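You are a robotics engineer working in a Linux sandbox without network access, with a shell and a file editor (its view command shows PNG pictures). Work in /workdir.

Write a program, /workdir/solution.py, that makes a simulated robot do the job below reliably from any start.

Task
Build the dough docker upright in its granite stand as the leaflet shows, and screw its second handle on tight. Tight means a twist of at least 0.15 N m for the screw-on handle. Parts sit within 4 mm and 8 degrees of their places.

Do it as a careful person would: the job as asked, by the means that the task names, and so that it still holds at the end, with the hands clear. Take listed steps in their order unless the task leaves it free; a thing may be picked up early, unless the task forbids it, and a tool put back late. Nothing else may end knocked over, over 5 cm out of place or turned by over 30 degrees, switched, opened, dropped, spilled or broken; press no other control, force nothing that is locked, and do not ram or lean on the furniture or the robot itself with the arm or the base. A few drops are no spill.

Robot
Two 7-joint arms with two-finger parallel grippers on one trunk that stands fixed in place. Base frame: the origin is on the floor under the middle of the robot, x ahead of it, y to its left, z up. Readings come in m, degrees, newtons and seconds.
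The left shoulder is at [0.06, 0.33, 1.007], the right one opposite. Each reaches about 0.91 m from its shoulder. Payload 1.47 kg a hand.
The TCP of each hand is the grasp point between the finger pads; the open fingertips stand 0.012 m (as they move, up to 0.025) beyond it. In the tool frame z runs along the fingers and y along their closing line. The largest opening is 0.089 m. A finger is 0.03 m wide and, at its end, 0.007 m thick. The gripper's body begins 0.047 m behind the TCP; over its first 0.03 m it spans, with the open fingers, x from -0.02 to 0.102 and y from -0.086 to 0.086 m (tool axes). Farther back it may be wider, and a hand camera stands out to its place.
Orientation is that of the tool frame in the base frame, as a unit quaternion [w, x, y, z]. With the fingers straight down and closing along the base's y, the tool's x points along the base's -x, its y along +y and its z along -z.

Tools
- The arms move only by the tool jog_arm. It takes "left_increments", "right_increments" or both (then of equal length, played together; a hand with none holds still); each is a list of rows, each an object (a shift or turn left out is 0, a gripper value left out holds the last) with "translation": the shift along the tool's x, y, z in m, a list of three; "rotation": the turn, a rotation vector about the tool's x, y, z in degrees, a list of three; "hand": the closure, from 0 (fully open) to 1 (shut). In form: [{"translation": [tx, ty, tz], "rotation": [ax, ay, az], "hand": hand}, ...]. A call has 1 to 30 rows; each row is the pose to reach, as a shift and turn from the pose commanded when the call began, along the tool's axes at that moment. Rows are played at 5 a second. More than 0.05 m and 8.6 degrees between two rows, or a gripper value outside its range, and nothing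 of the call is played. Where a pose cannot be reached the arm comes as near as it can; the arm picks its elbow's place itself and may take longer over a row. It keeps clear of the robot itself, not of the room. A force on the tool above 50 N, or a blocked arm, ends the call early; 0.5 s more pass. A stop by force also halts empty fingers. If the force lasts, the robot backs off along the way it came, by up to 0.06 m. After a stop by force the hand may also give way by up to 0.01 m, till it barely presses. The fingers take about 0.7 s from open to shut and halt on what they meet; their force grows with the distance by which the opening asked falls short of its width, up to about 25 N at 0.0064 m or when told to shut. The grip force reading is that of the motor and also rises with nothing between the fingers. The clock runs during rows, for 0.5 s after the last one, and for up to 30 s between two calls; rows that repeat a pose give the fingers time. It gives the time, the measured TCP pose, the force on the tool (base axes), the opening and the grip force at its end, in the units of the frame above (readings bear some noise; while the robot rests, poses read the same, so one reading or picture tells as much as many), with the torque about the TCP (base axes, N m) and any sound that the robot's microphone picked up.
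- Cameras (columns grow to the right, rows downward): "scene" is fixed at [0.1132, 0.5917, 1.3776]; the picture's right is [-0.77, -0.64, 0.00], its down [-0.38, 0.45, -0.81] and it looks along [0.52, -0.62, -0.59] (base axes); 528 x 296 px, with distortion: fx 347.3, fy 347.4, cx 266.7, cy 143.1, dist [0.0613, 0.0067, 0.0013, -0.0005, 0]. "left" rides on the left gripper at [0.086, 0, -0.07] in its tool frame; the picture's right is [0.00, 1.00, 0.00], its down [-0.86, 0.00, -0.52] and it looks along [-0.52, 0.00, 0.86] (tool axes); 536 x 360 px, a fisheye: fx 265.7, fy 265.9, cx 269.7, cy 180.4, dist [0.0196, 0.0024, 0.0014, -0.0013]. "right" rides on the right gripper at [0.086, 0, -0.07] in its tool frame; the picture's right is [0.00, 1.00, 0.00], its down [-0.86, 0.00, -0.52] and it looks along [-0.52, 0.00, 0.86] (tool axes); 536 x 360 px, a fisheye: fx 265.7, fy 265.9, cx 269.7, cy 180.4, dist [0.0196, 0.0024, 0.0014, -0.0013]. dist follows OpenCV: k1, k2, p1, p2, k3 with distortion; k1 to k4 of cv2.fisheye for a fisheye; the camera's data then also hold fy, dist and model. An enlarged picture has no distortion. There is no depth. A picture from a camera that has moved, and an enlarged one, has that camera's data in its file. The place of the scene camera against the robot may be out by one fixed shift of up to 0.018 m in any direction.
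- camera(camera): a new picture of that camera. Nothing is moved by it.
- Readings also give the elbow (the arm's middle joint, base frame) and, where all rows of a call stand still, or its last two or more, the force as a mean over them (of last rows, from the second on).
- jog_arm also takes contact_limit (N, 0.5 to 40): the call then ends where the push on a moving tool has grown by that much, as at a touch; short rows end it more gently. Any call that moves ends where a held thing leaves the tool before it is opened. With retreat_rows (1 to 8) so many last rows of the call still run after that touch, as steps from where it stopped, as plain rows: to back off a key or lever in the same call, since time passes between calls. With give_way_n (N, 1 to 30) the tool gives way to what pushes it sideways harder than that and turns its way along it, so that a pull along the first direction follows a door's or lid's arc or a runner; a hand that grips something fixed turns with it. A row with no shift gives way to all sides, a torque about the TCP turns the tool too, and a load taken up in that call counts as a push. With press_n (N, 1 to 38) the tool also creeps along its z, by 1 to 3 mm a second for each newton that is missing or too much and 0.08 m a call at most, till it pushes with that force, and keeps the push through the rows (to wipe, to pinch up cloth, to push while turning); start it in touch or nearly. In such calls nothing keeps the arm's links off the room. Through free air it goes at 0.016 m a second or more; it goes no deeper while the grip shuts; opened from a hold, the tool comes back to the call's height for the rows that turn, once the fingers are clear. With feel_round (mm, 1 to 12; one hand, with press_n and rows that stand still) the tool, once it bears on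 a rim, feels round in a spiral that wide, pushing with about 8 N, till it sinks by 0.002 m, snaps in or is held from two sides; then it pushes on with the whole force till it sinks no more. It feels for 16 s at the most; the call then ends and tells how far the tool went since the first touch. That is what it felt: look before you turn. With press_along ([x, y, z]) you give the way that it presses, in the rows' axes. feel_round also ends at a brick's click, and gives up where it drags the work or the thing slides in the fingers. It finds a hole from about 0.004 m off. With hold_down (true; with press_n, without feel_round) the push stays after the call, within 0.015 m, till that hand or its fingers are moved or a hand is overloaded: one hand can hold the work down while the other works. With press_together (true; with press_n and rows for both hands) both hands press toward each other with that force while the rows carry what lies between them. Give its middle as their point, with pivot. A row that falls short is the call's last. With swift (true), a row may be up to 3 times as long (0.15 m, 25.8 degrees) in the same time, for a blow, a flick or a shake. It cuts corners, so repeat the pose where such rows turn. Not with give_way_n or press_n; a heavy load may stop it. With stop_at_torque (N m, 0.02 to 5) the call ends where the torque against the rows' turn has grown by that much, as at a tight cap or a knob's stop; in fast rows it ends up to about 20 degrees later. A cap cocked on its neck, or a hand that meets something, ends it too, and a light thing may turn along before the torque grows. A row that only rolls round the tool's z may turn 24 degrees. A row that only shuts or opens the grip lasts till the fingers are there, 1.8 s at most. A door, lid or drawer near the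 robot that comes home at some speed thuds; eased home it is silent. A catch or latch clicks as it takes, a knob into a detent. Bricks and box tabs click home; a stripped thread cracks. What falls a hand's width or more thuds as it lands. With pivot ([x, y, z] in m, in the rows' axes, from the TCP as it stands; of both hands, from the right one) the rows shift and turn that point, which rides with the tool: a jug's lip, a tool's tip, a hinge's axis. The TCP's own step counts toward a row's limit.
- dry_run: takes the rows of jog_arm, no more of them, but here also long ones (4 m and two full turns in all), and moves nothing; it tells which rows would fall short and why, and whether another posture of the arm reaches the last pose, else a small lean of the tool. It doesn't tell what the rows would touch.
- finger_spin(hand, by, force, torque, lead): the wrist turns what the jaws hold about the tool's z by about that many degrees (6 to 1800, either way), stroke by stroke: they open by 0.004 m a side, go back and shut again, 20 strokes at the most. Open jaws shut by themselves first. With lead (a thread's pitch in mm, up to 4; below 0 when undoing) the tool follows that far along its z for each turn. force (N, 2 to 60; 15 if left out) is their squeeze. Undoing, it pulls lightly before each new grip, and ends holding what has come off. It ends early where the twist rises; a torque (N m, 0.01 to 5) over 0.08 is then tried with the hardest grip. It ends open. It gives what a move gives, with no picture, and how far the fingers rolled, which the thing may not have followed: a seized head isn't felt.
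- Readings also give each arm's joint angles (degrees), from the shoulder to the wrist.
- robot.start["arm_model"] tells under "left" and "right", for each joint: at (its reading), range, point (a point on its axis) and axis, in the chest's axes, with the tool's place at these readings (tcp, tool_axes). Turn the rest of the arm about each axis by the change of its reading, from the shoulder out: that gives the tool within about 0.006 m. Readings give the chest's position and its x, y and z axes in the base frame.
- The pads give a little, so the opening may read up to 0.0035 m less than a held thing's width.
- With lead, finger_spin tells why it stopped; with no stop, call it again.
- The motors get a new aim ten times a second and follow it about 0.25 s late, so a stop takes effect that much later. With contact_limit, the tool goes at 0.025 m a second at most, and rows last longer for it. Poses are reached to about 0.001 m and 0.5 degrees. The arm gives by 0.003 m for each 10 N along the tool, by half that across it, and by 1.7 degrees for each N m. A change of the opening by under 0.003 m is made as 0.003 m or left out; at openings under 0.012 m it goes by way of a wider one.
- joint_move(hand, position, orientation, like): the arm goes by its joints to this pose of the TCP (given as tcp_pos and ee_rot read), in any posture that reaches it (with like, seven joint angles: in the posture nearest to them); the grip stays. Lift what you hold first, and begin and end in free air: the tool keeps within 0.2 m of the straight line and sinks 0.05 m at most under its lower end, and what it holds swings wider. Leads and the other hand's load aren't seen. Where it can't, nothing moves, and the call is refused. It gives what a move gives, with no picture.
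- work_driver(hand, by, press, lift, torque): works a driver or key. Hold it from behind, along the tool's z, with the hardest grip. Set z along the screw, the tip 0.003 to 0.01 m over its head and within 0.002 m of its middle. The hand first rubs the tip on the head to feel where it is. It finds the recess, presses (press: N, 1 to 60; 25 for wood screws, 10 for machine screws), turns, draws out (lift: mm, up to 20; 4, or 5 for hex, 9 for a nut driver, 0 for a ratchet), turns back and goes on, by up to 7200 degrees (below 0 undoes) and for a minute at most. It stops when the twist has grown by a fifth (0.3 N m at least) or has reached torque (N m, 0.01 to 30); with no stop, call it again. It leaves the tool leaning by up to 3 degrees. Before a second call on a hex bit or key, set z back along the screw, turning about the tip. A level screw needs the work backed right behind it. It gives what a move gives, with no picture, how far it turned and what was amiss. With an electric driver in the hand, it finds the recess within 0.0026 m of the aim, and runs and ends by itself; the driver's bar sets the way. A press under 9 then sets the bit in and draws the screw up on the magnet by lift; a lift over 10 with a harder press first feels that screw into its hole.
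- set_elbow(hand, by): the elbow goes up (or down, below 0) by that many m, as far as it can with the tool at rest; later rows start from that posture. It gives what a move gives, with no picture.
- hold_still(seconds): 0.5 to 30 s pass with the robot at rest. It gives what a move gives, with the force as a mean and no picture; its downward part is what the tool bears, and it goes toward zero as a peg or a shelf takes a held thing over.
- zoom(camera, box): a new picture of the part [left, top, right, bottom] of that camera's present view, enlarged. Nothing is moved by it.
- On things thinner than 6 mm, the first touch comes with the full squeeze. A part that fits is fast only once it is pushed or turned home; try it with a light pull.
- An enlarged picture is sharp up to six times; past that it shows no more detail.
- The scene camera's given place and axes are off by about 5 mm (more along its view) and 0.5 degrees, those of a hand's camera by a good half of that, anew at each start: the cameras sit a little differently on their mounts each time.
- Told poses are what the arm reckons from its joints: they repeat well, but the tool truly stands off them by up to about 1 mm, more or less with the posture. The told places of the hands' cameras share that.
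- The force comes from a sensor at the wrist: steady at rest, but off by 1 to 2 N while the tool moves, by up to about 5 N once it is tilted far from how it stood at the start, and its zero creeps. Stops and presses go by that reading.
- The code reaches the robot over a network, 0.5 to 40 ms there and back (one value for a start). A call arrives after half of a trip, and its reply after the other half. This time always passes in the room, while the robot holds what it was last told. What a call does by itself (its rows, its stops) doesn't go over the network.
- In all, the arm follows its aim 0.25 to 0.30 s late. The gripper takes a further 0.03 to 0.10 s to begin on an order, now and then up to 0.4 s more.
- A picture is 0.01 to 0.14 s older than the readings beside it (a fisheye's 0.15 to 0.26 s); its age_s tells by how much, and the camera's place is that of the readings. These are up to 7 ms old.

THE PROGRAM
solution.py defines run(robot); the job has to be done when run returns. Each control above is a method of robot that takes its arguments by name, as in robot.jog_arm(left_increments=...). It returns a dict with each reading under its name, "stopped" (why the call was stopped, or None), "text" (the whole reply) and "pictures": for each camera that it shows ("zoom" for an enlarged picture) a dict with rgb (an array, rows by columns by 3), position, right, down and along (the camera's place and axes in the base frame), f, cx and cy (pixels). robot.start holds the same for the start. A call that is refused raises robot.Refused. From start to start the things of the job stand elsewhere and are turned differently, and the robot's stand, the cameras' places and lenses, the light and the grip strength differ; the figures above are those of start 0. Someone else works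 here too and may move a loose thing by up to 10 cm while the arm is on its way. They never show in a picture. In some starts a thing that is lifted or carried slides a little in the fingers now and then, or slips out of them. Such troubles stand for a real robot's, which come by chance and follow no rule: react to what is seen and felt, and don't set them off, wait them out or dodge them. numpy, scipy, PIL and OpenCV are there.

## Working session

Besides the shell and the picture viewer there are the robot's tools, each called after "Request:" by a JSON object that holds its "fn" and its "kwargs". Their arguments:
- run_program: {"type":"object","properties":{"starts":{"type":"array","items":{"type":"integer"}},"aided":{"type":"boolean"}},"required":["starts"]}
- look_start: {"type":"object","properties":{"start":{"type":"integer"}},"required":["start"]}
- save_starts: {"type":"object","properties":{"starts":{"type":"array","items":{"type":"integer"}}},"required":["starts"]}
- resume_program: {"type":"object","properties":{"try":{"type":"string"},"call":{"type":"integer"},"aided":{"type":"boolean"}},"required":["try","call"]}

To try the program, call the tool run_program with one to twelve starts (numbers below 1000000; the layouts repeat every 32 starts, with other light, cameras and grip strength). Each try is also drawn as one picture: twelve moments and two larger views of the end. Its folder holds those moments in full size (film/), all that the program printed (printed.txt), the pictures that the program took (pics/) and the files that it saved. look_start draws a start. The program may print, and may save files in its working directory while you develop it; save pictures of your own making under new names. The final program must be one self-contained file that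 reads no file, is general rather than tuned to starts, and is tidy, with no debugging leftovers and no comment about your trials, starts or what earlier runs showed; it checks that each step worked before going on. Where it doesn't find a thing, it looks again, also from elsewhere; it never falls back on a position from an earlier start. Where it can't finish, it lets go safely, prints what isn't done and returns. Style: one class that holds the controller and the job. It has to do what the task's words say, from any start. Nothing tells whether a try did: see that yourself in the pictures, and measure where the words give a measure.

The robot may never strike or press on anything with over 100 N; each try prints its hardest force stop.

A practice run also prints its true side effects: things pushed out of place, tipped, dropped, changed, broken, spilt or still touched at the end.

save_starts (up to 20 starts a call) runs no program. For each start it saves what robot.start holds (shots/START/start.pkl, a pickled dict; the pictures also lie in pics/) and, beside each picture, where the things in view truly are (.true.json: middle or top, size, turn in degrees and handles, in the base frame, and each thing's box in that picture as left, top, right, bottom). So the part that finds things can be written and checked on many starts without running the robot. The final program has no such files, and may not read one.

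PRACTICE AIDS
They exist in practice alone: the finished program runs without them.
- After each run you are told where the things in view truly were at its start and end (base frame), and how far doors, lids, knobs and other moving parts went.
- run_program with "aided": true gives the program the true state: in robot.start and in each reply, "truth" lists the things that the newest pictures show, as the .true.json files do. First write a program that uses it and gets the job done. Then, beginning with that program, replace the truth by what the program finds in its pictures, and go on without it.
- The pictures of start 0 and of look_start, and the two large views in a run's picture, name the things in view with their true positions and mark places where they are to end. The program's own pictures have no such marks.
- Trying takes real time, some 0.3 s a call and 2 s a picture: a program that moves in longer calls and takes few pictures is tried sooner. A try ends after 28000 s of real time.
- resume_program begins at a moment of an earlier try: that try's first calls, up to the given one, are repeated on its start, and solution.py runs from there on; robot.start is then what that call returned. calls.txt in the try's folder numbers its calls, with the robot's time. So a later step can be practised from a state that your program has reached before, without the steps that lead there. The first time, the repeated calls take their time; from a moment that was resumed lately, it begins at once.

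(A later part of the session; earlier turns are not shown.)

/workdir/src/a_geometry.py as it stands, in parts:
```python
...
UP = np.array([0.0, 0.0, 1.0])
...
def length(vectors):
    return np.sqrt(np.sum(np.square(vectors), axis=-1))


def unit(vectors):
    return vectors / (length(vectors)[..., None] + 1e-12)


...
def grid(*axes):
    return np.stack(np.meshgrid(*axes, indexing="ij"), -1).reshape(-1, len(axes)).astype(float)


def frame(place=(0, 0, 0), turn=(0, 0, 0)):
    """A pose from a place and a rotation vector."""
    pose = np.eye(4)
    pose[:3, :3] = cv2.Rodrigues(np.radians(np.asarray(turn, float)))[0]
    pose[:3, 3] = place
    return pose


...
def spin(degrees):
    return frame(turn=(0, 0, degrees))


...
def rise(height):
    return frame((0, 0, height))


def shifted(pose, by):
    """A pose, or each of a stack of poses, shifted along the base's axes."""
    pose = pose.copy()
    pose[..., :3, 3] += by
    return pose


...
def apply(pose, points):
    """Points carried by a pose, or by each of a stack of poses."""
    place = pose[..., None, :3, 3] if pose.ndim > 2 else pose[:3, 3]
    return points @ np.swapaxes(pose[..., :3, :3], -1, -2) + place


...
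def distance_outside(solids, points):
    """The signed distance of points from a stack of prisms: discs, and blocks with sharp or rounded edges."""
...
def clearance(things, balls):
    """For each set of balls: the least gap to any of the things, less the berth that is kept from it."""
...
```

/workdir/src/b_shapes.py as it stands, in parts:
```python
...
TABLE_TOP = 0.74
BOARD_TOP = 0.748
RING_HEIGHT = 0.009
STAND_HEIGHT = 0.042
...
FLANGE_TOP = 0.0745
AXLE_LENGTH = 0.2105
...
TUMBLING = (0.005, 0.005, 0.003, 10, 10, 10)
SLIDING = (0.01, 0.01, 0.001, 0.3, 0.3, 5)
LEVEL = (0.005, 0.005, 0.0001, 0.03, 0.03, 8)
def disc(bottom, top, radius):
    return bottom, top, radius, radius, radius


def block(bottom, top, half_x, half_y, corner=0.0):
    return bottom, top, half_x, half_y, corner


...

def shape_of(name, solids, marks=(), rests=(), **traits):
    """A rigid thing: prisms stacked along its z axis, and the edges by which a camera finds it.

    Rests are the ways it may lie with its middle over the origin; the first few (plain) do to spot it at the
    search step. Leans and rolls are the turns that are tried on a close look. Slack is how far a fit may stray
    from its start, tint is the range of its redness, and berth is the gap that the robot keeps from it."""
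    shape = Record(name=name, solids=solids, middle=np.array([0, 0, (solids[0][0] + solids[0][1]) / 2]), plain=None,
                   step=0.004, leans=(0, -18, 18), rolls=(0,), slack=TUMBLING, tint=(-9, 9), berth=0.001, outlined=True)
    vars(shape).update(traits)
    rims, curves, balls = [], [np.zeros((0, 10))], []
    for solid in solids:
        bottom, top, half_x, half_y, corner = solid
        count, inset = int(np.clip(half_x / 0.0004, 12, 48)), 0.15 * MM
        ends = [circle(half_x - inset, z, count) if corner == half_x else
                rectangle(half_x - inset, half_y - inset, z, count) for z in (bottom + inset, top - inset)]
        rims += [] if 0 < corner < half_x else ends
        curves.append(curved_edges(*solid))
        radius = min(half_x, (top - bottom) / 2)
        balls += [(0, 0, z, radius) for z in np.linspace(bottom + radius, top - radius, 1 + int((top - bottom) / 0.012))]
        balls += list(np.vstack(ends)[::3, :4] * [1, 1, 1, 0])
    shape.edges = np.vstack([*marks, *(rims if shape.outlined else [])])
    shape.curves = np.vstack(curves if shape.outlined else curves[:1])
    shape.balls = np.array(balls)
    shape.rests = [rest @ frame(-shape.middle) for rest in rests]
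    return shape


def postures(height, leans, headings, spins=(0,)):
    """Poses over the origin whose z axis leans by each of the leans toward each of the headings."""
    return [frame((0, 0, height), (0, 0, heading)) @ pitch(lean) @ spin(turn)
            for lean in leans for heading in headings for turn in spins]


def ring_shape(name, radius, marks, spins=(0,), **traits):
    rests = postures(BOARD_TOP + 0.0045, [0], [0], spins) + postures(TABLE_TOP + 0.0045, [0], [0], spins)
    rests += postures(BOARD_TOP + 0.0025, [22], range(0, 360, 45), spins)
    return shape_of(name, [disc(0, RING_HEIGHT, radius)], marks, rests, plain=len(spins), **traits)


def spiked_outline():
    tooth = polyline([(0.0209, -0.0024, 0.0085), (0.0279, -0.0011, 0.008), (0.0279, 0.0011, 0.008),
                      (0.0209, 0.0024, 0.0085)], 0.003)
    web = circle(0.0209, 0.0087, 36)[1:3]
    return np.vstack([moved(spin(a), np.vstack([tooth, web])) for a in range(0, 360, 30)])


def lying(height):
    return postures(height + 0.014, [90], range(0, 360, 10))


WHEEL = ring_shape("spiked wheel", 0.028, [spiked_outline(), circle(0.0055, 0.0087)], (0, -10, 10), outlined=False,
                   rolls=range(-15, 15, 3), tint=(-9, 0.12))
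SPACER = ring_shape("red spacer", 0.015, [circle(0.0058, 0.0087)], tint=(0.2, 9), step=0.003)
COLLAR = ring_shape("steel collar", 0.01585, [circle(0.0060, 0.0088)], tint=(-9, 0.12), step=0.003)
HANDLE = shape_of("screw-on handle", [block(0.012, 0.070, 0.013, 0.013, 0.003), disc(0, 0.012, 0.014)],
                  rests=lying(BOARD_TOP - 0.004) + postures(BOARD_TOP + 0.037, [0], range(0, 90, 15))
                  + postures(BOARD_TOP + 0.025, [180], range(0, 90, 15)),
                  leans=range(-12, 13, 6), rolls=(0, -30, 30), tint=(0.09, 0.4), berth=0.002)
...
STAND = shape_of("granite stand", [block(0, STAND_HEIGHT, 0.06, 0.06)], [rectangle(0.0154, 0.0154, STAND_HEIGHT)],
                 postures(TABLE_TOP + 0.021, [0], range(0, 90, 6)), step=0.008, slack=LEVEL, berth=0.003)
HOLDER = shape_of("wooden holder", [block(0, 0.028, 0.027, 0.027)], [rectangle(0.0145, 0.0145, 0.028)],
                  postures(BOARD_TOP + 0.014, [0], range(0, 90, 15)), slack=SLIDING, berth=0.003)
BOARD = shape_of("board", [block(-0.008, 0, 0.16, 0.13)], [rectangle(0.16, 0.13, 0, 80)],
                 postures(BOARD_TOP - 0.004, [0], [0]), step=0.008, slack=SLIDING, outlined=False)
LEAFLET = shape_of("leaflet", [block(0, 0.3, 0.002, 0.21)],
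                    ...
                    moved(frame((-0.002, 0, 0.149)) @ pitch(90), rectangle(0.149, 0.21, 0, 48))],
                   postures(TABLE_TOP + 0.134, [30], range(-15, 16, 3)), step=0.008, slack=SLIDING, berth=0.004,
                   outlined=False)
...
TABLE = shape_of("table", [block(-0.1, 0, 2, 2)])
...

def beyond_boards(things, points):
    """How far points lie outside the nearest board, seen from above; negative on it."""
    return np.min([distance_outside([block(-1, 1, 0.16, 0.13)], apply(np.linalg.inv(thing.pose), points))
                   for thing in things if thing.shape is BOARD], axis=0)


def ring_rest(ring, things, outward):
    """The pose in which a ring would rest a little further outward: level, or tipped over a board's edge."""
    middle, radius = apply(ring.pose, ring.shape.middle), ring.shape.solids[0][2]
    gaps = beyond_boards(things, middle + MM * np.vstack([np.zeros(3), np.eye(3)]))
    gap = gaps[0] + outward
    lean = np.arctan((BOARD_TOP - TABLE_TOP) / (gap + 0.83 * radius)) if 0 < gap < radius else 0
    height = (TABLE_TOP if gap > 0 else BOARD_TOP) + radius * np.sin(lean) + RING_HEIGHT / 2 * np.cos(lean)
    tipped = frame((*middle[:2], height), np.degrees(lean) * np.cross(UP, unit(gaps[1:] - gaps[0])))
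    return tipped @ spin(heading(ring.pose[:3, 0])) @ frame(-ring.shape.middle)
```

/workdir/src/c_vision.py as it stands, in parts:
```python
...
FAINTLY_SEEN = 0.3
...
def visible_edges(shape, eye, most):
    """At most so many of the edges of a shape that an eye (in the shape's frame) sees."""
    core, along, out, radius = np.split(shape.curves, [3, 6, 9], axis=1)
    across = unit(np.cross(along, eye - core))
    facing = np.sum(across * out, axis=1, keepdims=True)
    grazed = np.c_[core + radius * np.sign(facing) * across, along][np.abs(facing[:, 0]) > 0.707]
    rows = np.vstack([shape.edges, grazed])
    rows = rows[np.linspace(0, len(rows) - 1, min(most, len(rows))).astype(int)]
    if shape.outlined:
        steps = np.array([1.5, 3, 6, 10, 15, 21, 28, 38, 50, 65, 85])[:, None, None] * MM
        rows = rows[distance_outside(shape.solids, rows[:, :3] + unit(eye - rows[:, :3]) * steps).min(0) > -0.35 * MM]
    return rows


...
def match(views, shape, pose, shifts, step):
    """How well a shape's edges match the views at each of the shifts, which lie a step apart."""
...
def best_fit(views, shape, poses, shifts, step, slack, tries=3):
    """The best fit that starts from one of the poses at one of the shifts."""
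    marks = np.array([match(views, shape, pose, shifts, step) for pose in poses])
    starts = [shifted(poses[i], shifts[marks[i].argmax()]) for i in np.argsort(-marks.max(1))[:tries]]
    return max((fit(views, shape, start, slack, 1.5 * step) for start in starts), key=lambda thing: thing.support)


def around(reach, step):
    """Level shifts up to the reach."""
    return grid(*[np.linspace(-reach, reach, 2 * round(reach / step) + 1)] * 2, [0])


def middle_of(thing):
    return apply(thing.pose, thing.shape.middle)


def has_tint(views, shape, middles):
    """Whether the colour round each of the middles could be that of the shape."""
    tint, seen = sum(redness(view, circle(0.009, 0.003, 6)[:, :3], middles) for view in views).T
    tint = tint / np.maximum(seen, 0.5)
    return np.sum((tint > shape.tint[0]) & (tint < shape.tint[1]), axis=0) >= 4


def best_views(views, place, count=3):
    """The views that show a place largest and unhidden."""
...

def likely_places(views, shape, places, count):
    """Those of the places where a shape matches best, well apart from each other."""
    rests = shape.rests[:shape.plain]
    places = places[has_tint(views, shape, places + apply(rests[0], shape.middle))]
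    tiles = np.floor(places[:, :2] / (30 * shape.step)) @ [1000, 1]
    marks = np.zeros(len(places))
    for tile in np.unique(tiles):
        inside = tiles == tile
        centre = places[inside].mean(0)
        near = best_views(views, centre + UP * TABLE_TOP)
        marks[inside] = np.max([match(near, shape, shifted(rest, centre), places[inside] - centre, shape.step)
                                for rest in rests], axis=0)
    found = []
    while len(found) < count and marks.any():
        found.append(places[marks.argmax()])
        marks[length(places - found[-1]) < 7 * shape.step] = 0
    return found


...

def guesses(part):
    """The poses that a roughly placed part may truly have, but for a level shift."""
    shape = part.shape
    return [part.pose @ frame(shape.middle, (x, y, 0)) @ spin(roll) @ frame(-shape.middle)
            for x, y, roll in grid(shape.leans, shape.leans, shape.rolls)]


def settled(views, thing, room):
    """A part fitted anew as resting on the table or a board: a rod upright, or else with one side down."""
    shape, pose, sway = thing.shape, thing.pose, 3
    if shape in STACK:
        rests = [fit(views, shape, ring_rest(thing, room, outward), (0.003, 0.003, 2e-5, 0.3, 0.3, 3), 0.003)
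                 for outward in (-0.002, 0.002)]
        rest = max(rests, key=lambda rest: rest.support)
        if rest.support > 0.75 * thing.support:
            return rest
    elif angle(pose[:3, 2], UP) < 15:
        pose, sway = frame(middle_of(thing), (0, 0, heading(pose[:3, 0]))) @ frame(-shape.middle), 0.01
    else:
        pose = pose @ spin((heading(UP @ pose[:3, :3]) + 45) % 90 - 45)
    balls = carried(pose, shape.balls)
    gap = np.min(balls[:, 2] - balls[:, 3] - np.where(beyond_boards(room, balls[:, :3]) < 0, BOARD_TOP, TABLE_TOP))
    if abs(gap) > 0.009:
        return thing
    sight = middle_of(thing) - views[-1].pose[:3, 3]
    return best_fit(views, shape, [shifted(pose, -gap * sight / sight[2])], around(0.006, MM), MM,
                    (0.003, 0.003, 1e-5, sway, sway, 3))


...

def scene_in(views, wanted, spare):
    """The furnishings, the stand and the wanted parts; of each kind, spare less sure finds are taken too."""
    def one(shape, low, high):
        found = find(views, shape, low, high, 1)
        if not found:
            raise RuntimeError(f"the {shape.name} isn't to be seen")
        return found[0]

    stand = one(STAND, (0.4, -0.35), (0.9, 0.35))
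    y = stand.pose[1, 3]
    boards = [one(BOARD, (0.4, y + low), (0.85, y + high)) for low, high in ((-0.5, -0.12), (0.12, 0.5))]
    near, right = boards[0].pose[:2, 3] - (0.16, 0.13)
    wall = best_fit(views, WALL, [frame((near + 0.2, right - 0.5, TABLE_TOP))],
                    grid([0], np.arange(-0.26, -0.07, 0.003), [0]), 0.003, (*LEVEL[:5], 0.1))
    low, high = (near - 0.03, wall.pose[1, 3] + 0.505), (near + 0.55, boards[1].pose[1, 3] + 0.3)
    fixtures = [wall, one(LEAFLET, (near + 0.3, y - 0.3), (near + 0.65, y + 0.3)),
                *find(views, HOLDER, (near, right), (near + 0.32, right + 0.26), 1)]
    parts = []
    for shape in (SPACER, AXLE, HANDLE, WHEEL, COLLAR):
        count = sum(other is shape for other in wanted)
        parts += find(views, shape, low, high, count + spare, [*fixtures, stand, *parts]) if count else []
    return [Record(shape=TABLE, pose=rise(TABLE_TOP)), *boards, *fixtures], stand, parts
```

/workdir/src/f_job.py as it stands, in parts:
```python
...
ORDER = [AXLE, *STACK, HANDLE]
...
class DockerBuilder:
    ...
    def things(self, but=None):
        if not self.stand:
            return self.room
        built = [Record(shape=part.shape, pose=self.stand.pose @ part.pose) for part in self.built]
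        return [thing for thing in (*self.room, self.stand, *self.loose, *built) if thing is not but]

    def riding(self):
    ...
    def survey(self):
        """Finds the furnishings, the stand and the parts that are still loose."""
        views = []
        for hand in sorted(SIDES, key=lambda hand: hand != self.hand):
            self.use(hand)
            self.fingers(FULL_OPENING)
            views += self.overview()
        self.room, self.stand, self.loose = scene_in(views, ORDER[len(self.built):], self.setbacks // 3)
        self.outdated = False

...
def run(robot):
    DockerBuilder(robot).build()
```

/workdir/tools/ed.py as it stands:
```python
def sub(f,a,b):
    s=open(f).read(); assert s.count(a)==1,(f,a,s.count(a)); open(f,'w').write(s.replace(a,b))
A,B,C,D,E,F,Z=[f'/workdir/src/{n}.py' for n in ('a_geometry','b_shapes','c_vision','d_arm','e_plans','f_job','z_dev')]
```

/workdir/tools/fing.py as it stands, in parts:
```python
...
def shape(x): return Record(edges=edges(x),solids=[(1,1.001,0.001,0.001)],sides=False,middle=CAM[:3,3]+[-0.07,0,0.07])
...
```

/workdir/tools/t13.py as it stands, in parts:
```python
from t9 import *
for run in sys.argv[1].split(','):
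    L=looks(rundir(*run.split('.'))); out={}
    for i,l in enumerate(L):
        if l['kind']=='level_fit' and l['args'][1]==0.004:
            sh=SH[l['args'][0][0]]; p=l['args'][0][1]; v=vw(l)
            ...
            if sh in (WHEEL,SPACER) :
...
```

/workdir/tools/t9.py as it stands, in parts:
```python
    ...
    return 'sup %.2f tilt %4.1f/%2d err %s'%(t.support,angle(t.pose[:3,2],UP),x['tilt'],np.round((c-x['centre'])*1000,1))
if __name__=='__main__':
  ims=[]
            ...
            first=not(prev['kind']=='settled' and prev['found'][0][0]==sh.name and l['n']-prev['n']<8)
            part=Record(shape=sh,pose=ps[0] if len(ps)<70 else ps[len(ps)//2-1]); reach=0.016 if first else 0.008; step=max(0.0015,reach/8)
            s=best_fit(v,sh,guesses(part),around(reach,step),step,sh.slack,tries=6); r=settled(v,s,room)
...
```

View /workdir/out/m.png

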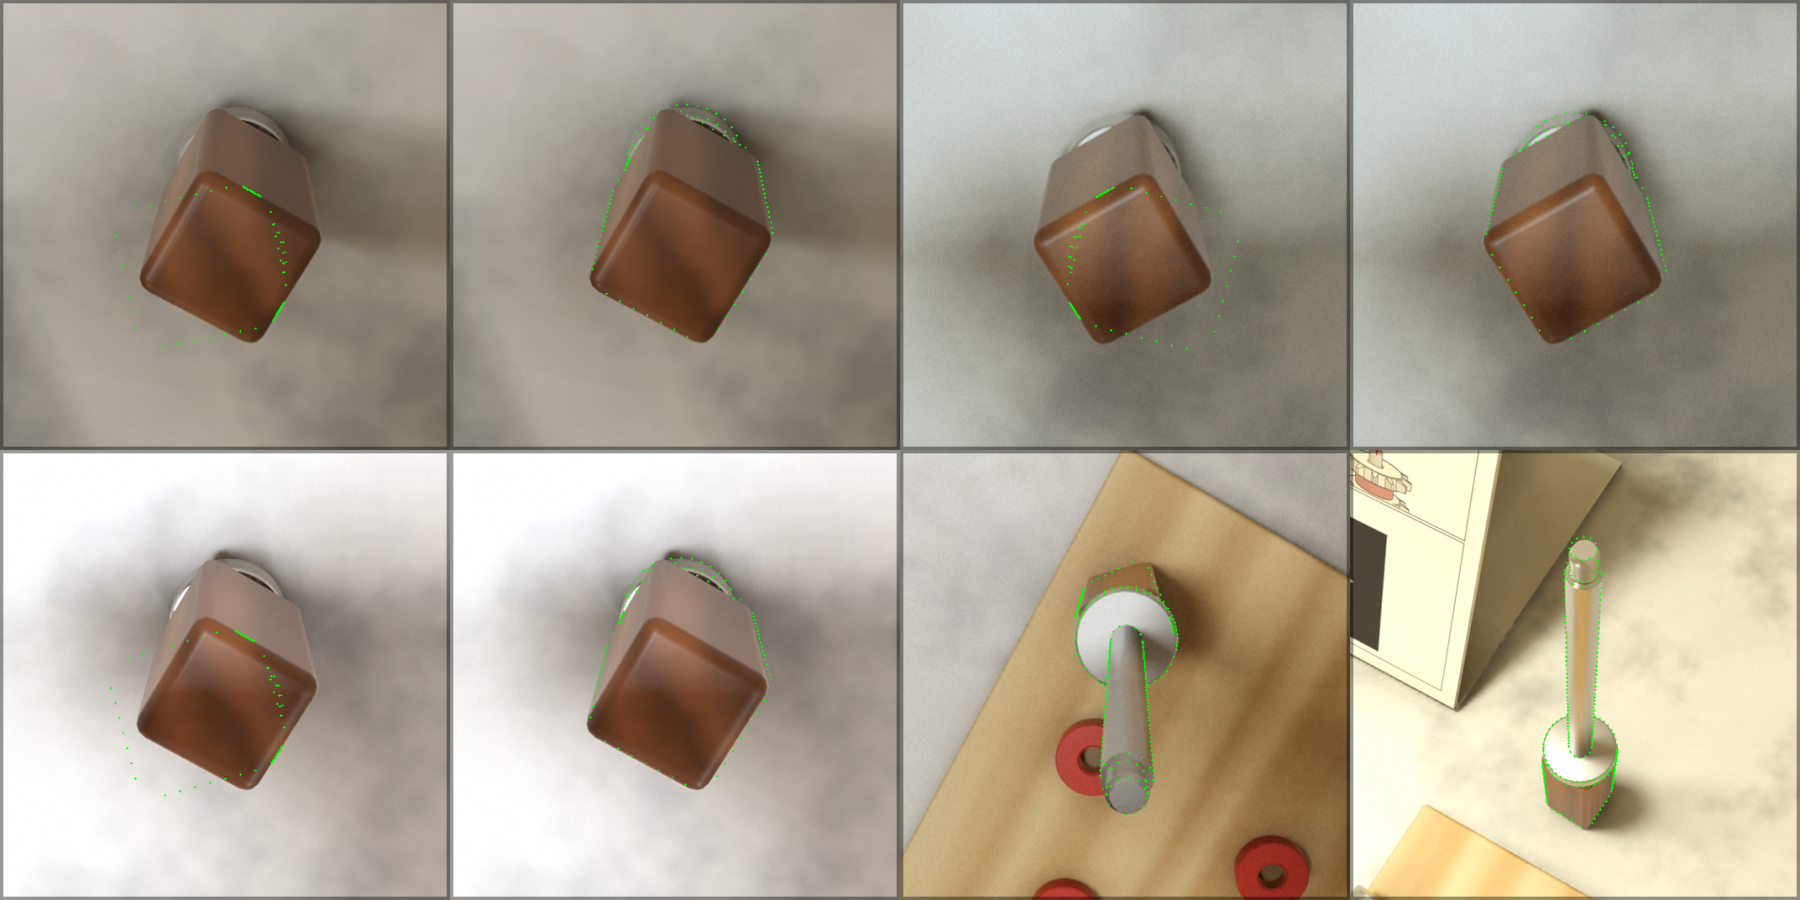

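```bash
cd /workdir/tools; python - <<'E'
from ed import *
# even spacing of edge points in the picture
sub(C,'''    """At most so many of the edges of a shape that an eye (in the shape's frame) sees."""''','''    """At most so many points on the edges of a shape that an eye (in the shape's frame) sees, evenly spread."""''')
sub(C,'''    rows = rows[np.linspace(0, len(rows) - 1, min(most, len(rows))).astype(int)]
''','''    run = np.cumsum(length(np.cross(rows[:, 3:], unit(eye - rows[:, :3]))))
    rows = rows[np.searchsorted(run, np.linspace(0.5, run[-1] - 0.5, min(most, int(run[-1]))))]
''')
sub(C,'''    """The best fit that starts from one of the poses at one of the shifts."""
    marks = np.array([match(views, shape, pose, shifts, step) for pose in poses])
    starts = [shifted(poses[i], shifts[marks[i].argmax()]) for i in np.argsort(-marks.max(1))[:tries]]
''','''    """The best fit that starts from the first or a well matching one of the poses, at one of the shifts."""
    marks = np.array([match(views, shape, pose, shifts, step) for pose in poses])
    starts = [shifted(poses[i], shifts[marks[i].argmax()]) for i in {0, *np.argsort(-marks.max(1))[:tries]}]
''')
sub(C,'''    return [part.pose @ frame(shape.middle, (x, y, 0)) @ spin(roll) @ frame(-shape.middle)
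            for x, y, roll in grid(shape.leans, shape.leans, shape.rolls)]''','''    return [part.pose @ frame(shape.middle, (x, y, 0)) @ spin(roll) @ frame(-shape.middle)
            for x, y, roll in sorted(grid(shape.leans, shape.leans, shape.rolls), key=length)]''')
s=open('t9.py').read().replace("pose=ps[0] if len(ps)<70 else ps[len(ps)//2-1])","pose=prior(run,sh,ps))").replace("if __name__","""def prior(run,sh,ps):
    if int(run.split('.')[0])>20 or len(ps)<10: return ps[0]
    return ps[5] if sh is WHEEL and len(ps)==90 else ps[0] if len(ps)<70 else ps[len(ps)//2-1]
if __name__""")
open('t9.py','w').write(s)
E
(python t9.py 20.4,20.13,20.15,20.7,20.3 axle handle | cut -c1-170; python t13.py 20.1,20.9) > ../out/o1.txt & (python t9.py 20.14,20.9,20.2,19.10,18.6 axle handle | cut -c1-170;python t13.py 20.4,20.14) > ../out/o2.txt; wait; cat ../out/o1.txt ../out/o2.txt | sed -e 's/ *[0-9.]*s$//' -e 's/roll [-0-9.]* //'
```

```text
20.4 35 axle 1st OLD sup 0.57 tilt  0.0/ 0 err [-1.  -1.   0.2] | FREE 0.56 NEW sup 0.49 tilt  0.0/ 0 err [-0.9 -1.1  0.2] hd 47.9
20.4 38 axle 2nd OLD sup 0.57 tilt  0.0/ 0 err [ 0.1 -0.7  0.2] | FREE 0.58 NEW sup 0.43 tilt  0.0/ 0 err [-0.8 -1.3  0.2] hd 18.1
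20.4 367 screw- 1st OLD sup 0.59 tilt 90.4 | FREE 0.56 NEW sup 0.56 tilt 90.5 hd 85.6
20.4 370 screw- 2nd OLD sup 0.72 tilt 92.1 | FREE 0.74 NEW sup 0.77 tilt 91.5 hd 4.3
20.4 388 screw- 1st OLD sup 0.45 tilt 19.5 | FREE 0.61 NEW sup 0.30 tilt 19.3 hd 40.2
20.4 391 screw- 2nd OLD sup 0.48 tilt 23.2 | FREE 0.48 NEW sup 0.35 tilt 22.1 hd 59.7
20.4 422 screw- 1st OLD sup 0.65 tilt  0.0/ 0 err [ 0.6 -1.  -0. ] | FREE 0.68 NEW sup 0.30 tilt 20.1/ 0 err [-8.  -3.8  2.5] hd 47.3
20.4 425 screw- 2nd OLD sup 0.78 tilt  0.0/ 0 err [ 0.5 -0.3 -0. ] | FREE 0.77 NEW sup 0.73 tilt  0.0/ 0 err [ 0.5 -0.3 -0. ] hd 89.5
20.13 35 axle 1st OLD sup 0.67 tilt  0.0/ 0 err [ 0.5 -0.3  0.2] | FREE 0.71 NEW sup 0.67 tilt  0.0/ 0 err [ 0.5 -0.3  0.2] hd 29.2
20.13 38 axle 2nd OLD sup 0.55 tilt  0.0/ 0 err [-0.4  0.6  0.2] | FREE 0.62 NEW sup 0.52 tilt  0.0/ 0 err [-0.3 -0.1  0.2] hd 85.2
20.13 406 screw- 1st OLD sup 0.69 tilt 91.1 | FREE 0.73 NEW sup 0.72 tilt 90.1 hd 24.4
20.13 409 screw- 2nd OLD sup 0.68 tilt 91.4 | FREE 0.74 NEW sup 0.63 tilt 92.1 hd 76.1
20.13 427 screw- 1st OLD sup 0.49 tilt 18.7 | FREE 0.53 NEW sup 0.58 tilt 0.0 hd 30.4
20.13 430 screw- 2nd OLD sup 0.44 tilt 31.2 | FREE 0.43 NEW sup 0.34 tilt 30.5 hd 57.4
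20.13 461 screw- 1st OLD sup 0.63 tilt 0.0 | FREE 0.66 NEW sup 0.59 tilt 0.0 hd 29.4
20.13 465 screw- 2nd OLD sup 0.71 tilt 0.0 | FREE 0.79 NEW sup 0.68 tilt 0.0 hd 28.3
20.13 494 screw- 1st OLD sup 0.67 tilt 0.0 | FREE 0.71 NEW sup 0.67 tilt 0.0 hd 24.3
20.13 497 screw- 2nd OLD sup 0.68 tilt 0.0 | FREE 0.78 NEW sup 0.71 tilt 0.0 hd 24.6
20.15 35 axle 1st OLD sup 0.70 tilt  0.0/ 0 err [-0.9 -0.2  0.2] | FREE 0.73 NEW sup 0.69 tilt  0.0/ 0 err [-0.8 -0.1  0.2] hd 80.1
20.15 38 axle 2nd OLD sup 0.60 tilt  0.0/ 0 err [ 0.2 -0.8  0.2] | FREE 0.54 NEW sup 0.45 tilt  0.0/ 0 err [-1.  -1.3  0.2] hd 77.0
20.15 400 screw- 1st OLD sup 0.65 tilt 90.4 | FREE 0.67 NEW sup 0.68 tilt 90.5 hd 12.2
20.15 403 screw- 2nd OLD sup 0.69 tilt 89.6 | FREE 0.71 NEW sup 0.70 tilt 90.4 hd 36.8
20.15 420 screw- 1st OLD sup 0.56 tilt 91.2 | FREE 0.64 NEW sup 0.57 tilt 91.6 hd 59.4
20.15 423 screw- 2nd OLD sup 0.70 tilt 91.6 | FREE 0.80 NEW sup 0.70 tilt 91.6 hd 3.8
20.15 441 screw- 1st OLD sup 0.48 tilt 18.6 | FREE 0.67 NEW sup 0.29 tilt 15.1 hd 54.5
20.15 444 screw- 2nd OLD sup 0.79 tilt 0.0 | FREE 0.43 NEW sup 0.22 tilt 19.5 hd 0.9
20.15 474 screw- 1st OLD sup 0.68 tilt 0.0 | FREE 0.72 NEW sup 0.26 tilt 17.6 hd 77.4
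20.15 478 screw- 2nd OLD sup 0.91 tilt 0.0 | FREE 0.94 NEW sup 0.91 tilt 0.0 hd 29.4
20.7 35 axle 1st OLD sup 0.55 tilt  0.0/ 0 err [-0.5  0.5  0.3] | FREE 0.58 NEW sup 0.54 tilt  0.0/ 0 err [-0.4  0.5  0.3] hd 44.7
20.7 38 axle 2nd OLD sup 0.58 tilt  0.0/ 0 err [0.1 0.1 0.3] | FREE 0.58 NEW sup 0.53 tilt  0.0/ 0 err [-0.   0.1  0.3] hd 57.4
20.3 35 axle 1st OLD sup 0.67 tilt  0.0/ 0 err [0.8 1.5 0.2] | FREE 0.68 NEW sup 0.64 tilt  0.0/ 0 err [0.8 1.5 0.2] hd 88.0
20.3 38 axle 2nd OLD sup 0.54 tilt  0.0/ 0 err [0.3 0.9 0.2] | FREE 0.67 NEW sup 0.63 tilt  0.0/ 0 err [0.  1.  0.2] hd 29.4
20.1
    false collar [0.4]
    false spacer [0.18, 0.18, 0.18, 0.23, 0.23, 0.22]
    false wheel [0.34, 0.33, 0.36, 0.35, 0.34, 0.34]
    true axle [0.59]
    true collar [0.68]
    true handle [0.74]
    true spacer [0.61, 0.59, 0.59, 0.61, 0.66, 0.72]
    true wheel [0.64, 0.68, 0.66, 0.68, 0.7, 0.7, 0.76]
20.9
    false collar [0.3]
    false spacer [0.23, 0.28, 0.27, 0.26, 0.25, 0.22]
    false wheel [0.34, 0.34, 0.32, 0.31, 0.36, 0.37]
    true axle [0.57]
    true collar [0.73]
    true handle [0.71]
    true spacer [0.6, 0.68, 0.63, 0.64, 0.66, 0.73]
    true wheel [0.7, 0.72, 0.71, 0.72, 0.72, 0.72, 0.71]
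20.14 35 axle 1st OLD sup 0.62 tilt  0.0/ 0 err [0.3 0.9 0.2] | FREE 0.68 NEW sup 0.59 tilt  0.0/ 0 err [0.4 1.  0.2] hd 81.2
20.14 38 axle 2nd OLD sup 0.62 tilt  0.0/ 0 err [0.2 0.5 0.2] | FREE 0.59 NEW sup 0.48 tilt  0.0/ 0 err [-0.4  0.4  0.2] hd 61.8
20.14 557 screw- 1st OLD sup 0.68 tilt 91.0/91 err [ 0.3  0.9 -0.6] | FREE 0.73 NEW sup 0.73 tilt 91.2/91 err [ 0.3  0.9 -0.5] hd 2.3
20.14 560 screw- 2nd OLD sup 0.61 tilt 92.2/91 err [-4.4 -4.7 -0. ] | FREE 0.79 NEW sup 0.62 tilt 92.2/91 err [-4. -5. -0.] hd 25.3
20.14 578 screw- 1st OLD sup 0.61 tilt  0.0/ 0 err [ 0.1 -0.1 -0. ] | FREE 0.78 NEW sup 0.65 tilt  0.0/ 0 err [ 0.1 -0.  -0. ] hd 30.0
20.14 581 screw- 2nd OLD sup 0.65 tilt  0.0/ 0 err [-0.  -0.2 -0. ] | FREE 0.72 NEW sup 0.63 tilt  0.0/ 0 err [ 0.2 -0.3 -0. ] hd 30.2
20.9 35 axle 1st OLD sup 0.63 tilt 88.0/87 err [-0.3  0.1 -0. ] | FREE 0.65 NEW sup 0.66 tilt 88.0/87 err [-0.3  0.1 -0. ] hd 68.2
20.9 39 axle 2nd OLD sup 0.56 tilt 87.5/87 err [-0.4  0.7 -0.2] | FREE 0.55 NEW sup 0.55 tilt 87.3/87 err [-0.4  0.1 -0.2] hd 89.9
20.9 367 screw- 1st OLD sup 0.71 tilt 91.2 | FREE 0.72 NEW sup 0.72 tilt 92.3 hd 48.4
20.9 400 screw- 1st OLD sup 0.71 tilt 90.4 | FREE 0.75 NEW sup 0.75 tilt 89.3 hd 40.2
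20.9 404 screw- 2nd OLD sup 0.75 tilt 90.6 | FREE 0.77 NEW sup 0.75 tilt 90.5 hd 12.8
20.9 421 screw- 1st OLD sup 0.65 tilt 90.6 | FREE 0.69 NEW sup 0.69 tilt 90.6 hd 80.2
20.9 426 screw- 2nd OLD sup 0.76 tilt 91.5 | FREE 0.84 NEW sup 0.76 tilt 91.5 hd 23.2
20.9 444 screw- 1st OLD sup 0.65 tilt 0.0 | FREE 0.68 NEW sup 0.67 tilt 0.0 hd 30.2
20.9 448 screw- 2nd OLD sup 0.72 tilt 0.0 | FREE 0.80 NEW sup 0.77 tilt 0.0 hd 30.3
20.2 35 axle 1st OLD sup 0.54 tilt  0.0/ 0 err [-1.3  0.7  0.2] | FREE 0.55 NEW sup 0.51 tilt  0.0/ 0 err [-1.2  0.7  0.2] hd 64.7
20.2 38 axle 2nd OLD sup 0.54 tilt  0.0/ 0 err [-1.3  0.5  0.2] | FREE 0.56 NEW sup 0.53 tilt  0.0/ 0 err [-1.1  0.4  0.2] hd 3.0
20.2 506 screw- 1st OLD sup 0.69 tilt 90.3/91 err [-0.9  0.5 -0.4] | FREE 0.71 NEW sup 0.71 tilt 90.3/91 err [-0.9  0.5 -0.4] hd 8.5
20.2 509 screw- 2nd OLD sup 0.75 tilt 91.6/91 err [-1.6  0.3  0.2] | FREE 0.78 NEW sup 0.75 tilt 91.6/91 err [-1.6  0.3  0.2] hd 37.2
20.2 527 screw- 1st OLD sup 0.66 tilt  0.0/ 0 err [-0.2  0.4 -0. ] | FREE 0.69 NEW sup 0.41 tilt 19.2/ 0 err [-6.3  6.2  2.5] hd 75.9
20.2 530 screw- 2nd OLD sup 0.72 tilt  0.0/ 0 err [ 0.   0.6 -0. ] | FREE 0.81 NEW sup 0.71 tilt  0.0/ 0 err [ 0.1  0.7 -0. ] hd 29.9
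19.10 33 axle 1st OLD sup 0.63 tilt 47.7/46 err [-0.3 -1.4  0.5] | FREE 0.68 NEW sup 0.65 tilt 47.5/46 err [-0.4 -1.3  0.6] hd 1.4
19.10 36 axle 2nd OLD sup 0.65 tilt 48.6/46 err [-0.3 -0.9 -0.4] | FREE 0.70 NEW sup 0.66 tilt 48.5/46 err [-0.3 -0.9 -0.3] hd 88.4
19.10 389 screw- 1st OLD sup 0.61 tilt 90.0 | FREE 0.63 NEW sup 0.61 tilt 90.1 hd 18.7
19.10 392 screw- 2nd OLD sup 0.77 tilt 90.9 | FREE 0.81 NEW sup 0.77 tilt 91.0 hd 39.2
19.10 411 screw- 1st OLD sup 0.71 tilt 0.0 | FREE 0.75 NEW sup 0.74 tilt 0.0 hd 59.8
19.10 414 screw- 2nd OLD sup 0.68 tilt 0.0 | FREE 0.77 NEW sup 0.71 tilt 0.0 hd 59.6
18.6 33 axle 1st OLD sup 0.27 tilt 51.7/46 err [ 1.6 -3.  -5.2] | FREE 0.72 NEW sup 0.72 tilt 46.5/46 err [0.2 0.2 0.7] hd 2.5
18.6 57 axle 1st OLD sup 0.30 tilt 34.7/46 err [ 1.3  5.1 13.4] | FREE 0.68 NEW sup 0.68 tilt 45.8/46 err [ 0.4 -0.   1.7] hd 2.8
18.6 81 axle 1st OLD sup 0.36 tilt 50.4/46 err [2.4 1.  4.3] | FREE 0.61 NEW sup 0.63 tilt 49.3/46 err [ 0.1 -1.3 -0.7] hd 0.8
18.6 105 axle 1st OLD sup 0.26 tilt 91.6/46 err [ 47.  365.2 -66.3] | FREE 0.31 NEW sup 0.31 tilt 104.6/46 err [ 40.  378.  -80.9] hd 60.6
18.6 129 axle 1st OLD sup 0.45 tilt 46.3/46 err [ 0.6 -0.   1.1] | FREE 0.58 NEW sup 0.62 tilt 48.0/46 err [-0.6 -2.2 -1.2] hd 2.6
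18.6 132 axle 2nd OLD sup 0.58 tilt 46.2/46 err [ 0.  -0.9  1.3] | FREE 0.59 NEW sup 0.57 tilt 46.3/46 err [-0.  -0.9  0.9] hd 2.6
18.6 181 axle 1st OLD sup 0.73 tilt  0.0/ 0 err [-1.8  0.2  0.2] | FREE 0.73 NEW sup 0.72 tilt  0.0/ 0 err [-1.8  0.3  0.2] hd 30.8
18.6 184 axle 2nd OLD sup 0.45 tilt  0.0/ 0 err [-1.9 -0.4  0.2] | FREE 0.58 NEW sup 0.49 tilt  0.0/ 0 err [-2.  -0.   0.2] hd 60.8
18.6 572 screw- 1st OLD sup 0.62 tilt 97.4 | FREE 0.67 NEW sup 0.57 tilt 96.4 hd 43.4
18.6 575 screw- 2nd OLD sup 0.65 tilt 96.6 | FREE 0.74 NEW sup 0.50 tilt 99.9 hd 38.9
18.6 613 screw- 1st OLD sup 0.72 tilt 0.0 | FREE 0.73 NEW sup 0.69 tilt 0.0 hd 59.4
18.6 616 screw- 2nd OLD sup 0.73 tilt 0.0 | FREE 0.79 NEW sup 0.75 tilt 0.0 hd 59.0
20.4
    false collar [0.27]
    false spacer [0.17, 0.27, 0.17, 0.2, 0.23, 0.24]
    false wheel [0.29, 0.3, 0.29, 0.34, 0.34, 0.33]
    true axle [0.64]
    true collar [0.68]
    true handle [0.85]
    true spacer [0.58, 0.6, 0.61, 0.62, 0.64, 0.71]
    true wheel [0.68, 0.67, 0.69, 0.68, 0.71, 0.71, 0.69]
20.14
    false collar [0.3]
    false spacer [0.51, 0.43, 0.43, 0.35, 0.2, 0.23, 0.21, 0.25, 0.34, 0.27]
    false wheel [0.34, 0.35, 0.4, 0.38, 0.38, 0.36]
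    true axle [0.56]
    true collar [0.69]
    true handle [0.8]
    true spacer [0.64, 0.64, 0.65, 0.67, 0.69, 0.73]
    true wheel [0.19, 0.25, 0.24, 0.25, 0.7, 0.7, 0.71, 0.74, 0.76, 0.63, 0.75]
```

```bash
cd /workdir/tools; python - <<'E'
from ed import *
def cut(f,a,b,new):
    s=open(f).read(); i=s.index(a); j=s.index(b,i) if b else len(s); open(f,'w').write(s[:i]+new+s[j:])
# ---- shapes: rests over the floor
cut(B,'def shape_of(','    rims, curves, balls','''def shape_of(name, solids, marks=(), rests=(), **traits):
    """A rigid thing: prisms stacked along its z axis, and the edges by which a camera finds it.

    Rests are the ways it may lie with its middle over the origin: the first few (plain) do to spot it at the search
    step, and the last few (odd) come only of a fall. Leans and rolls are the turns that are tried on a close look,
    which is best taken at one of the slants to its axis. Slack is how far a fit may stray from its start, tint is
    the range of its redness, berth is the gap that the robot keeps from it, and parts may lie on its top."""
    shape = Record(name=name, solids=solids, middle=np.array([0, 0, (solids[0][0] + solids[0][1]) / 2]), plain=None,
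                   usual=None, step=0.004, leans=(0, -18, 18), rolls=(0,), slants=(0, 20), slack=TUMBLING, tint=(-9, 9),
                   berth=0.001, top=None, outlined=True)
    vars(shape).update(traits)
''')
sub(B,'''the first few (plain) do to spot it at the search
    step, and the last few (odd) come only of a fall. Leans''','''the plain ones do to spot it at the search step,
    and those beyond the usual ones come only of a fall. Leans''')
cut(B,'def ring_shape(','def spiked_outline','''def ring_shape(name, radius, marks, spins=(0,), **traits):
    rests = postures(0.0045, [0], [0], spins) + postures(0.005, [22], range(0, 360, 45), spins)
    steep = [rest for lean in (45, 75) for rest in
             postures(radius * np.sin(np.radians(lean)) + 0.002, [lean], range(0, 360, 30), spins)]
    return shape_of(name, [disc(0, RING_HEIGHT, radius)], marks, rests + steep, plain=len(spins), usual=len(rests),
                    **traits)


''')
cut(B,'def lying(','WHEEL = ','''def rod_shape(name, solids, usual, fallen, **traits):
    usual = postures(0.014, [90], range(0, 360, 10)) + usual
    return shape_of(name, solids, rests=usual + fallen, usual=len(usual), plain=len(usual), rolls=(0, -30, 30),
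                    slants=(40, 140), tint=(0.09, 0.4), **traits)


''')
cut(B,'HANDLE = ','STAND = ','''HANDLE = rod_shape("screw-on handle", [block(0.012, 0.070, 0.013, 0.013, 0.003), disc(0, 0.012, 0.014)],
                   postures(0.041, [0], range(0, 90, 15)) + postures(0.029, [180], range(0, 90, 15)),
                   postures(0.036, [25, 50, 130, 155], range(0, 360, 20)), leans=range(-12, 13, 6), berth=0.002)
AXLE = rod_shape("axle", [block(0, 0.068, 0.013, 0.013, 0.003), disc(0.068, FLANGE_TOP, 0.016),
                          disc(FLANGE_TOP, 0.201, 0.005), disc(0.201, AXLE_LENGTH, 0.0036)],
                 postures(0.034, [0], range(0, 90, 15)) + postures(0.032, [30, 45, 60], range(-135, -40, 10)),
                 postures(0.025, [60, 75, 105], range(0, 360, 10)), leans=range(-12, 13, 3), berth=0.003)
''')
sub(B,"postures(TABLE_TOP + 0.021, [0], range(0, 90, 6)), step=0.008, slack=LEVEL, berth=0.003)","postures(0.021, [0], range(0, 90, 6)), step=0.008, slack=LEVEL, berth=0.003,\n                 top=TABLE_TOP + STAND_HEIGHT)")
sub(B,"postures(BOARD_TOP + 0.014, [0], range(0, 90, 15)), slack=SLIDING, berth=0.003)","postures(0.014, [0], range(0, 90, 15)), slack=SLIDING, berth=0.003, top=BOARD_TOP + 0.028)")
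sub(B,"postures(BOARD_TOP - 0.004, [0], [0]), step=0.008, slack=SLIDING, outlined=False)","postures(0.004, [0], [0]), step=0.008, slack=SLIDING, top=BOARD_TOP, outlined=False)")
sub(B,"postures(TABLE_TOP + 0.134, [30],","postures(0.134, [30],")
cut(B,'def beyond_boards','def ring_rest','''def beyond(things, points):
    """How far points lie outside the nearest of some blocks, seen from above; negative over one."""
    return np.min([distance_outside([block(-1, 1, *thing.shape.solids[0][2:4])], apply(np.linalg.inv(thing.pose), points))
                   for thing in things], axis=0)


def floor_under(things, points):
    """The height of the table, or of what stands on it, under each of the points."""
    tops = [np.where(beyond([thing], points) < 0, thing.shape.top, 0) for thing in things if thing.shape.top]
    return np.max([np.full(len(points), TABLE_TOP), *tops], axis=0)


def beyond_boards(things, points):
    return beyond([thing for thing in things if thing.shape is BOARD], points)


''')
sub(B,'''    gap = gaps[0] + outward
    lean = np.arctan((BOARD_TOP - TABLE_TOP) / (gap + 0.83 * radius)) if 0 < gap < radius else 0
    height = (TABLE_TOP if gap > 0 else BOARD_TOP) + radius * np.sin(lean) + RING_HEIGHT / 2 * np.cos(lean)
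    tipped = frame((*middle[:2], height), np.degrees(lean) * np.cross(UP, unit(gaps[1:] - gaps[0])))
''','''    gap, out = gaps[0] + outward, unit(gaps[1:] - gaps[0])
    floor = floor_under(things, (middle + outward * out)[None])[0]
    lean = np.arctan((BOARD_TOP - TABLE_TOP) / (gap + 0.83 * radius)) if gap < radius and floor == TABLE_TOP else 0
    height = floor + radius * np.sin(lean) + RING_HEIGHT / 2 * np.cos(lean)
    tipped = frame((*middle[:2], height), np.degrees(lean) * np.cross(UP, out))
''')
# ---- finding
cut(C,'def likely_places','def guesses','''def likely_places(views, shape, rests, places, count):
    """Those of the places where a shape matches best in one of its rests, well apart from each other."""
    places = places[has_tint(views, shape, places + apply(rests[0], shape.middle))]
    tiles = np.floor(places[:, :2] / (30 * shape.step)) @ [1000, 1]
    marks = np.zeros(len(places))
    for tile in np.unique(tiles):
        inside = tiles == tile
        centre = places[inside].mean(0)
        near = best_views(views, centre)
        marks[inside] = np.max([match(near, shape, shifted(rest, centre), places[inside] - centre, shape.step)
                                for rest in rests], axis=0)
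    found = []
    while len(found) < count and marks.any():
        found.append(places[marks.argmax()])
        marks[length(places - found[-1]) < 7 * shape.step] = 0
    return found


def distinct(things, count):
    """The surest few of some finds of one shape, without those that lie on a surer one."""
    kept = []
    for thing in sorted(things, key=lambda thing: -thing.support):
        apart = 1.6 * max(thing.shape.solids[0][2], thing.shape.middle[2])
        if thing.support > FAINTLY_SEEN and all(length(middle_of(thing) - middle_of(other)) > apart for other in kept):
            kept.append(thing)
    return kept[:count]


def find(views, shape, low, high, count, others=(), fallen=False):
    """Up to count things of a shape between two corners of the table, the surest first, apart from the others.

    A fallen one may lie in any of its rests, and on top of things."""
    places = grid(np.arange(low[0], high[0], shape.step), np.arange(low[1], high[1], shape.step), [0])
    places[:, 2] = np.minimum(floor_under(others, places), 1 if fallen else BOARD_TOP)
    places = places[clearance(others, np.c_[places + UP * 0.012, np.full(len(places), -0.001)][:, None]) > 0]
    rests, plain = (shape.rests, None) if fallen else (shape.rests[:shape.usual], shape.plain)
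    return distinct([best_fit(best_views(views, place), shape, [shifted(rest, place) for rest in rests],
                              around(2 * shape.step, shape.step), shape.step, shape.slack)
                     for place in likely_places(views, shape, rests[:plain], places, count + 3 + 8 * fallen)], count)


''')
sub(C,"np.where(beyond_boards(room, balls[:, :3]) < 0, BOARD_TOP, TABLE_TOP))","floor_under(things, balls[:, :3]))")
sub(C,"def settled(views, thing, room):","def settled(views, thing, things):")
sub(C,"ring_rest(thing, room, outward)","ring_rest(thing, things, outward)")
sub(C,"as resting on the table or a board: a rod upright","as resting on what is under it: a rod upright")
cut(C,'def scene_in','    def one(','''def scene_in(views, built, wanted, thorough):
    """The furnishings, the stand and the wanted parts. If thorough, the first of these is also sought as fallen,
    in each hand's views alone, since the stand may hide it from the other."""
''')
sub(C,"(near + 0.32, right + 0.26), 1)]","(near + 0.32, right + 0.26), 1, boards)]")
cut(C,'    parts = []\n',None,'''    fixed, parts = [*boards, *fixtures, stand, *on_stand(stand, built)], []
    for shape in (SPACER, AXLE, HANDLE, WHEEL, COLLAR):
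        count = sum(other is shape for other in wanted)
        found = find(views, shape, low, high, count, fixed + parts) if count else []
        if thorough and shape is wanted[0]:
            found += [part for some in (views[:len(views) // 2], views[len(views) // 2:])
                      for part in find(some, shape, low, high, 3, fixed + parts, fallen=True)]
            found = distinct(found, count + 4)
        parts += found
    return [Record(shape=TABLE, pose=rise(TABLE_TOP)), *boards, *fixtures], stand, parts


''')
sub(B,'def beyond(things','''def on_stand(stand, built):
    """The built parts, whose poses are given in the stand's frame, as things in the room."""
    return [Record(shape=part.shape, pose=stand.pose @ part.pose) for part in built]


def beyond(things''')
# ---- job
sub(F,'''        built = [Record(shape=part.shape, pose=self.stand.pose @ part.pose) for part in self.built]
        return [thing for thing in (*self.room, self.stand, *self.loose, *built) if thing is not but]
''','''        things = *self.room, self.stand, *self.loose, *on_stand(self.stand, self.built)
        return [thing for thing in things if thing is not but]
''')
sub(F,"scene_in(views, ORDER[len(self.built):], self.setbacks // 3)","scene_in(views, self.built, ORDER[len(self.built):], self.setbacks > 1)")
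E
grep -n "scene_in" *.py | cut -c1-150
```

```text
lk.py:21:        if names and not any(a in l['kind']+l['found'][0][0] for l in ls for a in names if l['kind']!='scene_in' or a=='scene'): continue
t11.py:6:        if l['kind'] in('settled','scene_in','in_fingers'):
t12.py:3:l=[l for l in L if l['kind']=='scene_in'][2]
t3.py:14:    b=builder(s); t0=time.time(); b.room,b.stand,b.loose=scene_in(views6(f'runs/006_start{s}'),ORDER,0); print('start',s,round(time.time()-t0
t4.py:2:s=int(sys.argv[1]); b=builder(s); vs=views6(f'runs/006_start{s}'); b.room,b.stand,b.loose=scene_in(vs,ORDER,0)
t9.py:4:    s=[l for l in L if l['kind']=='scene_in' and l['n']<=n][-1]
t9.py:24:            prev=[k for k in L[:i-1] if k['kind'] in('settled','scene_in')][-1]
```

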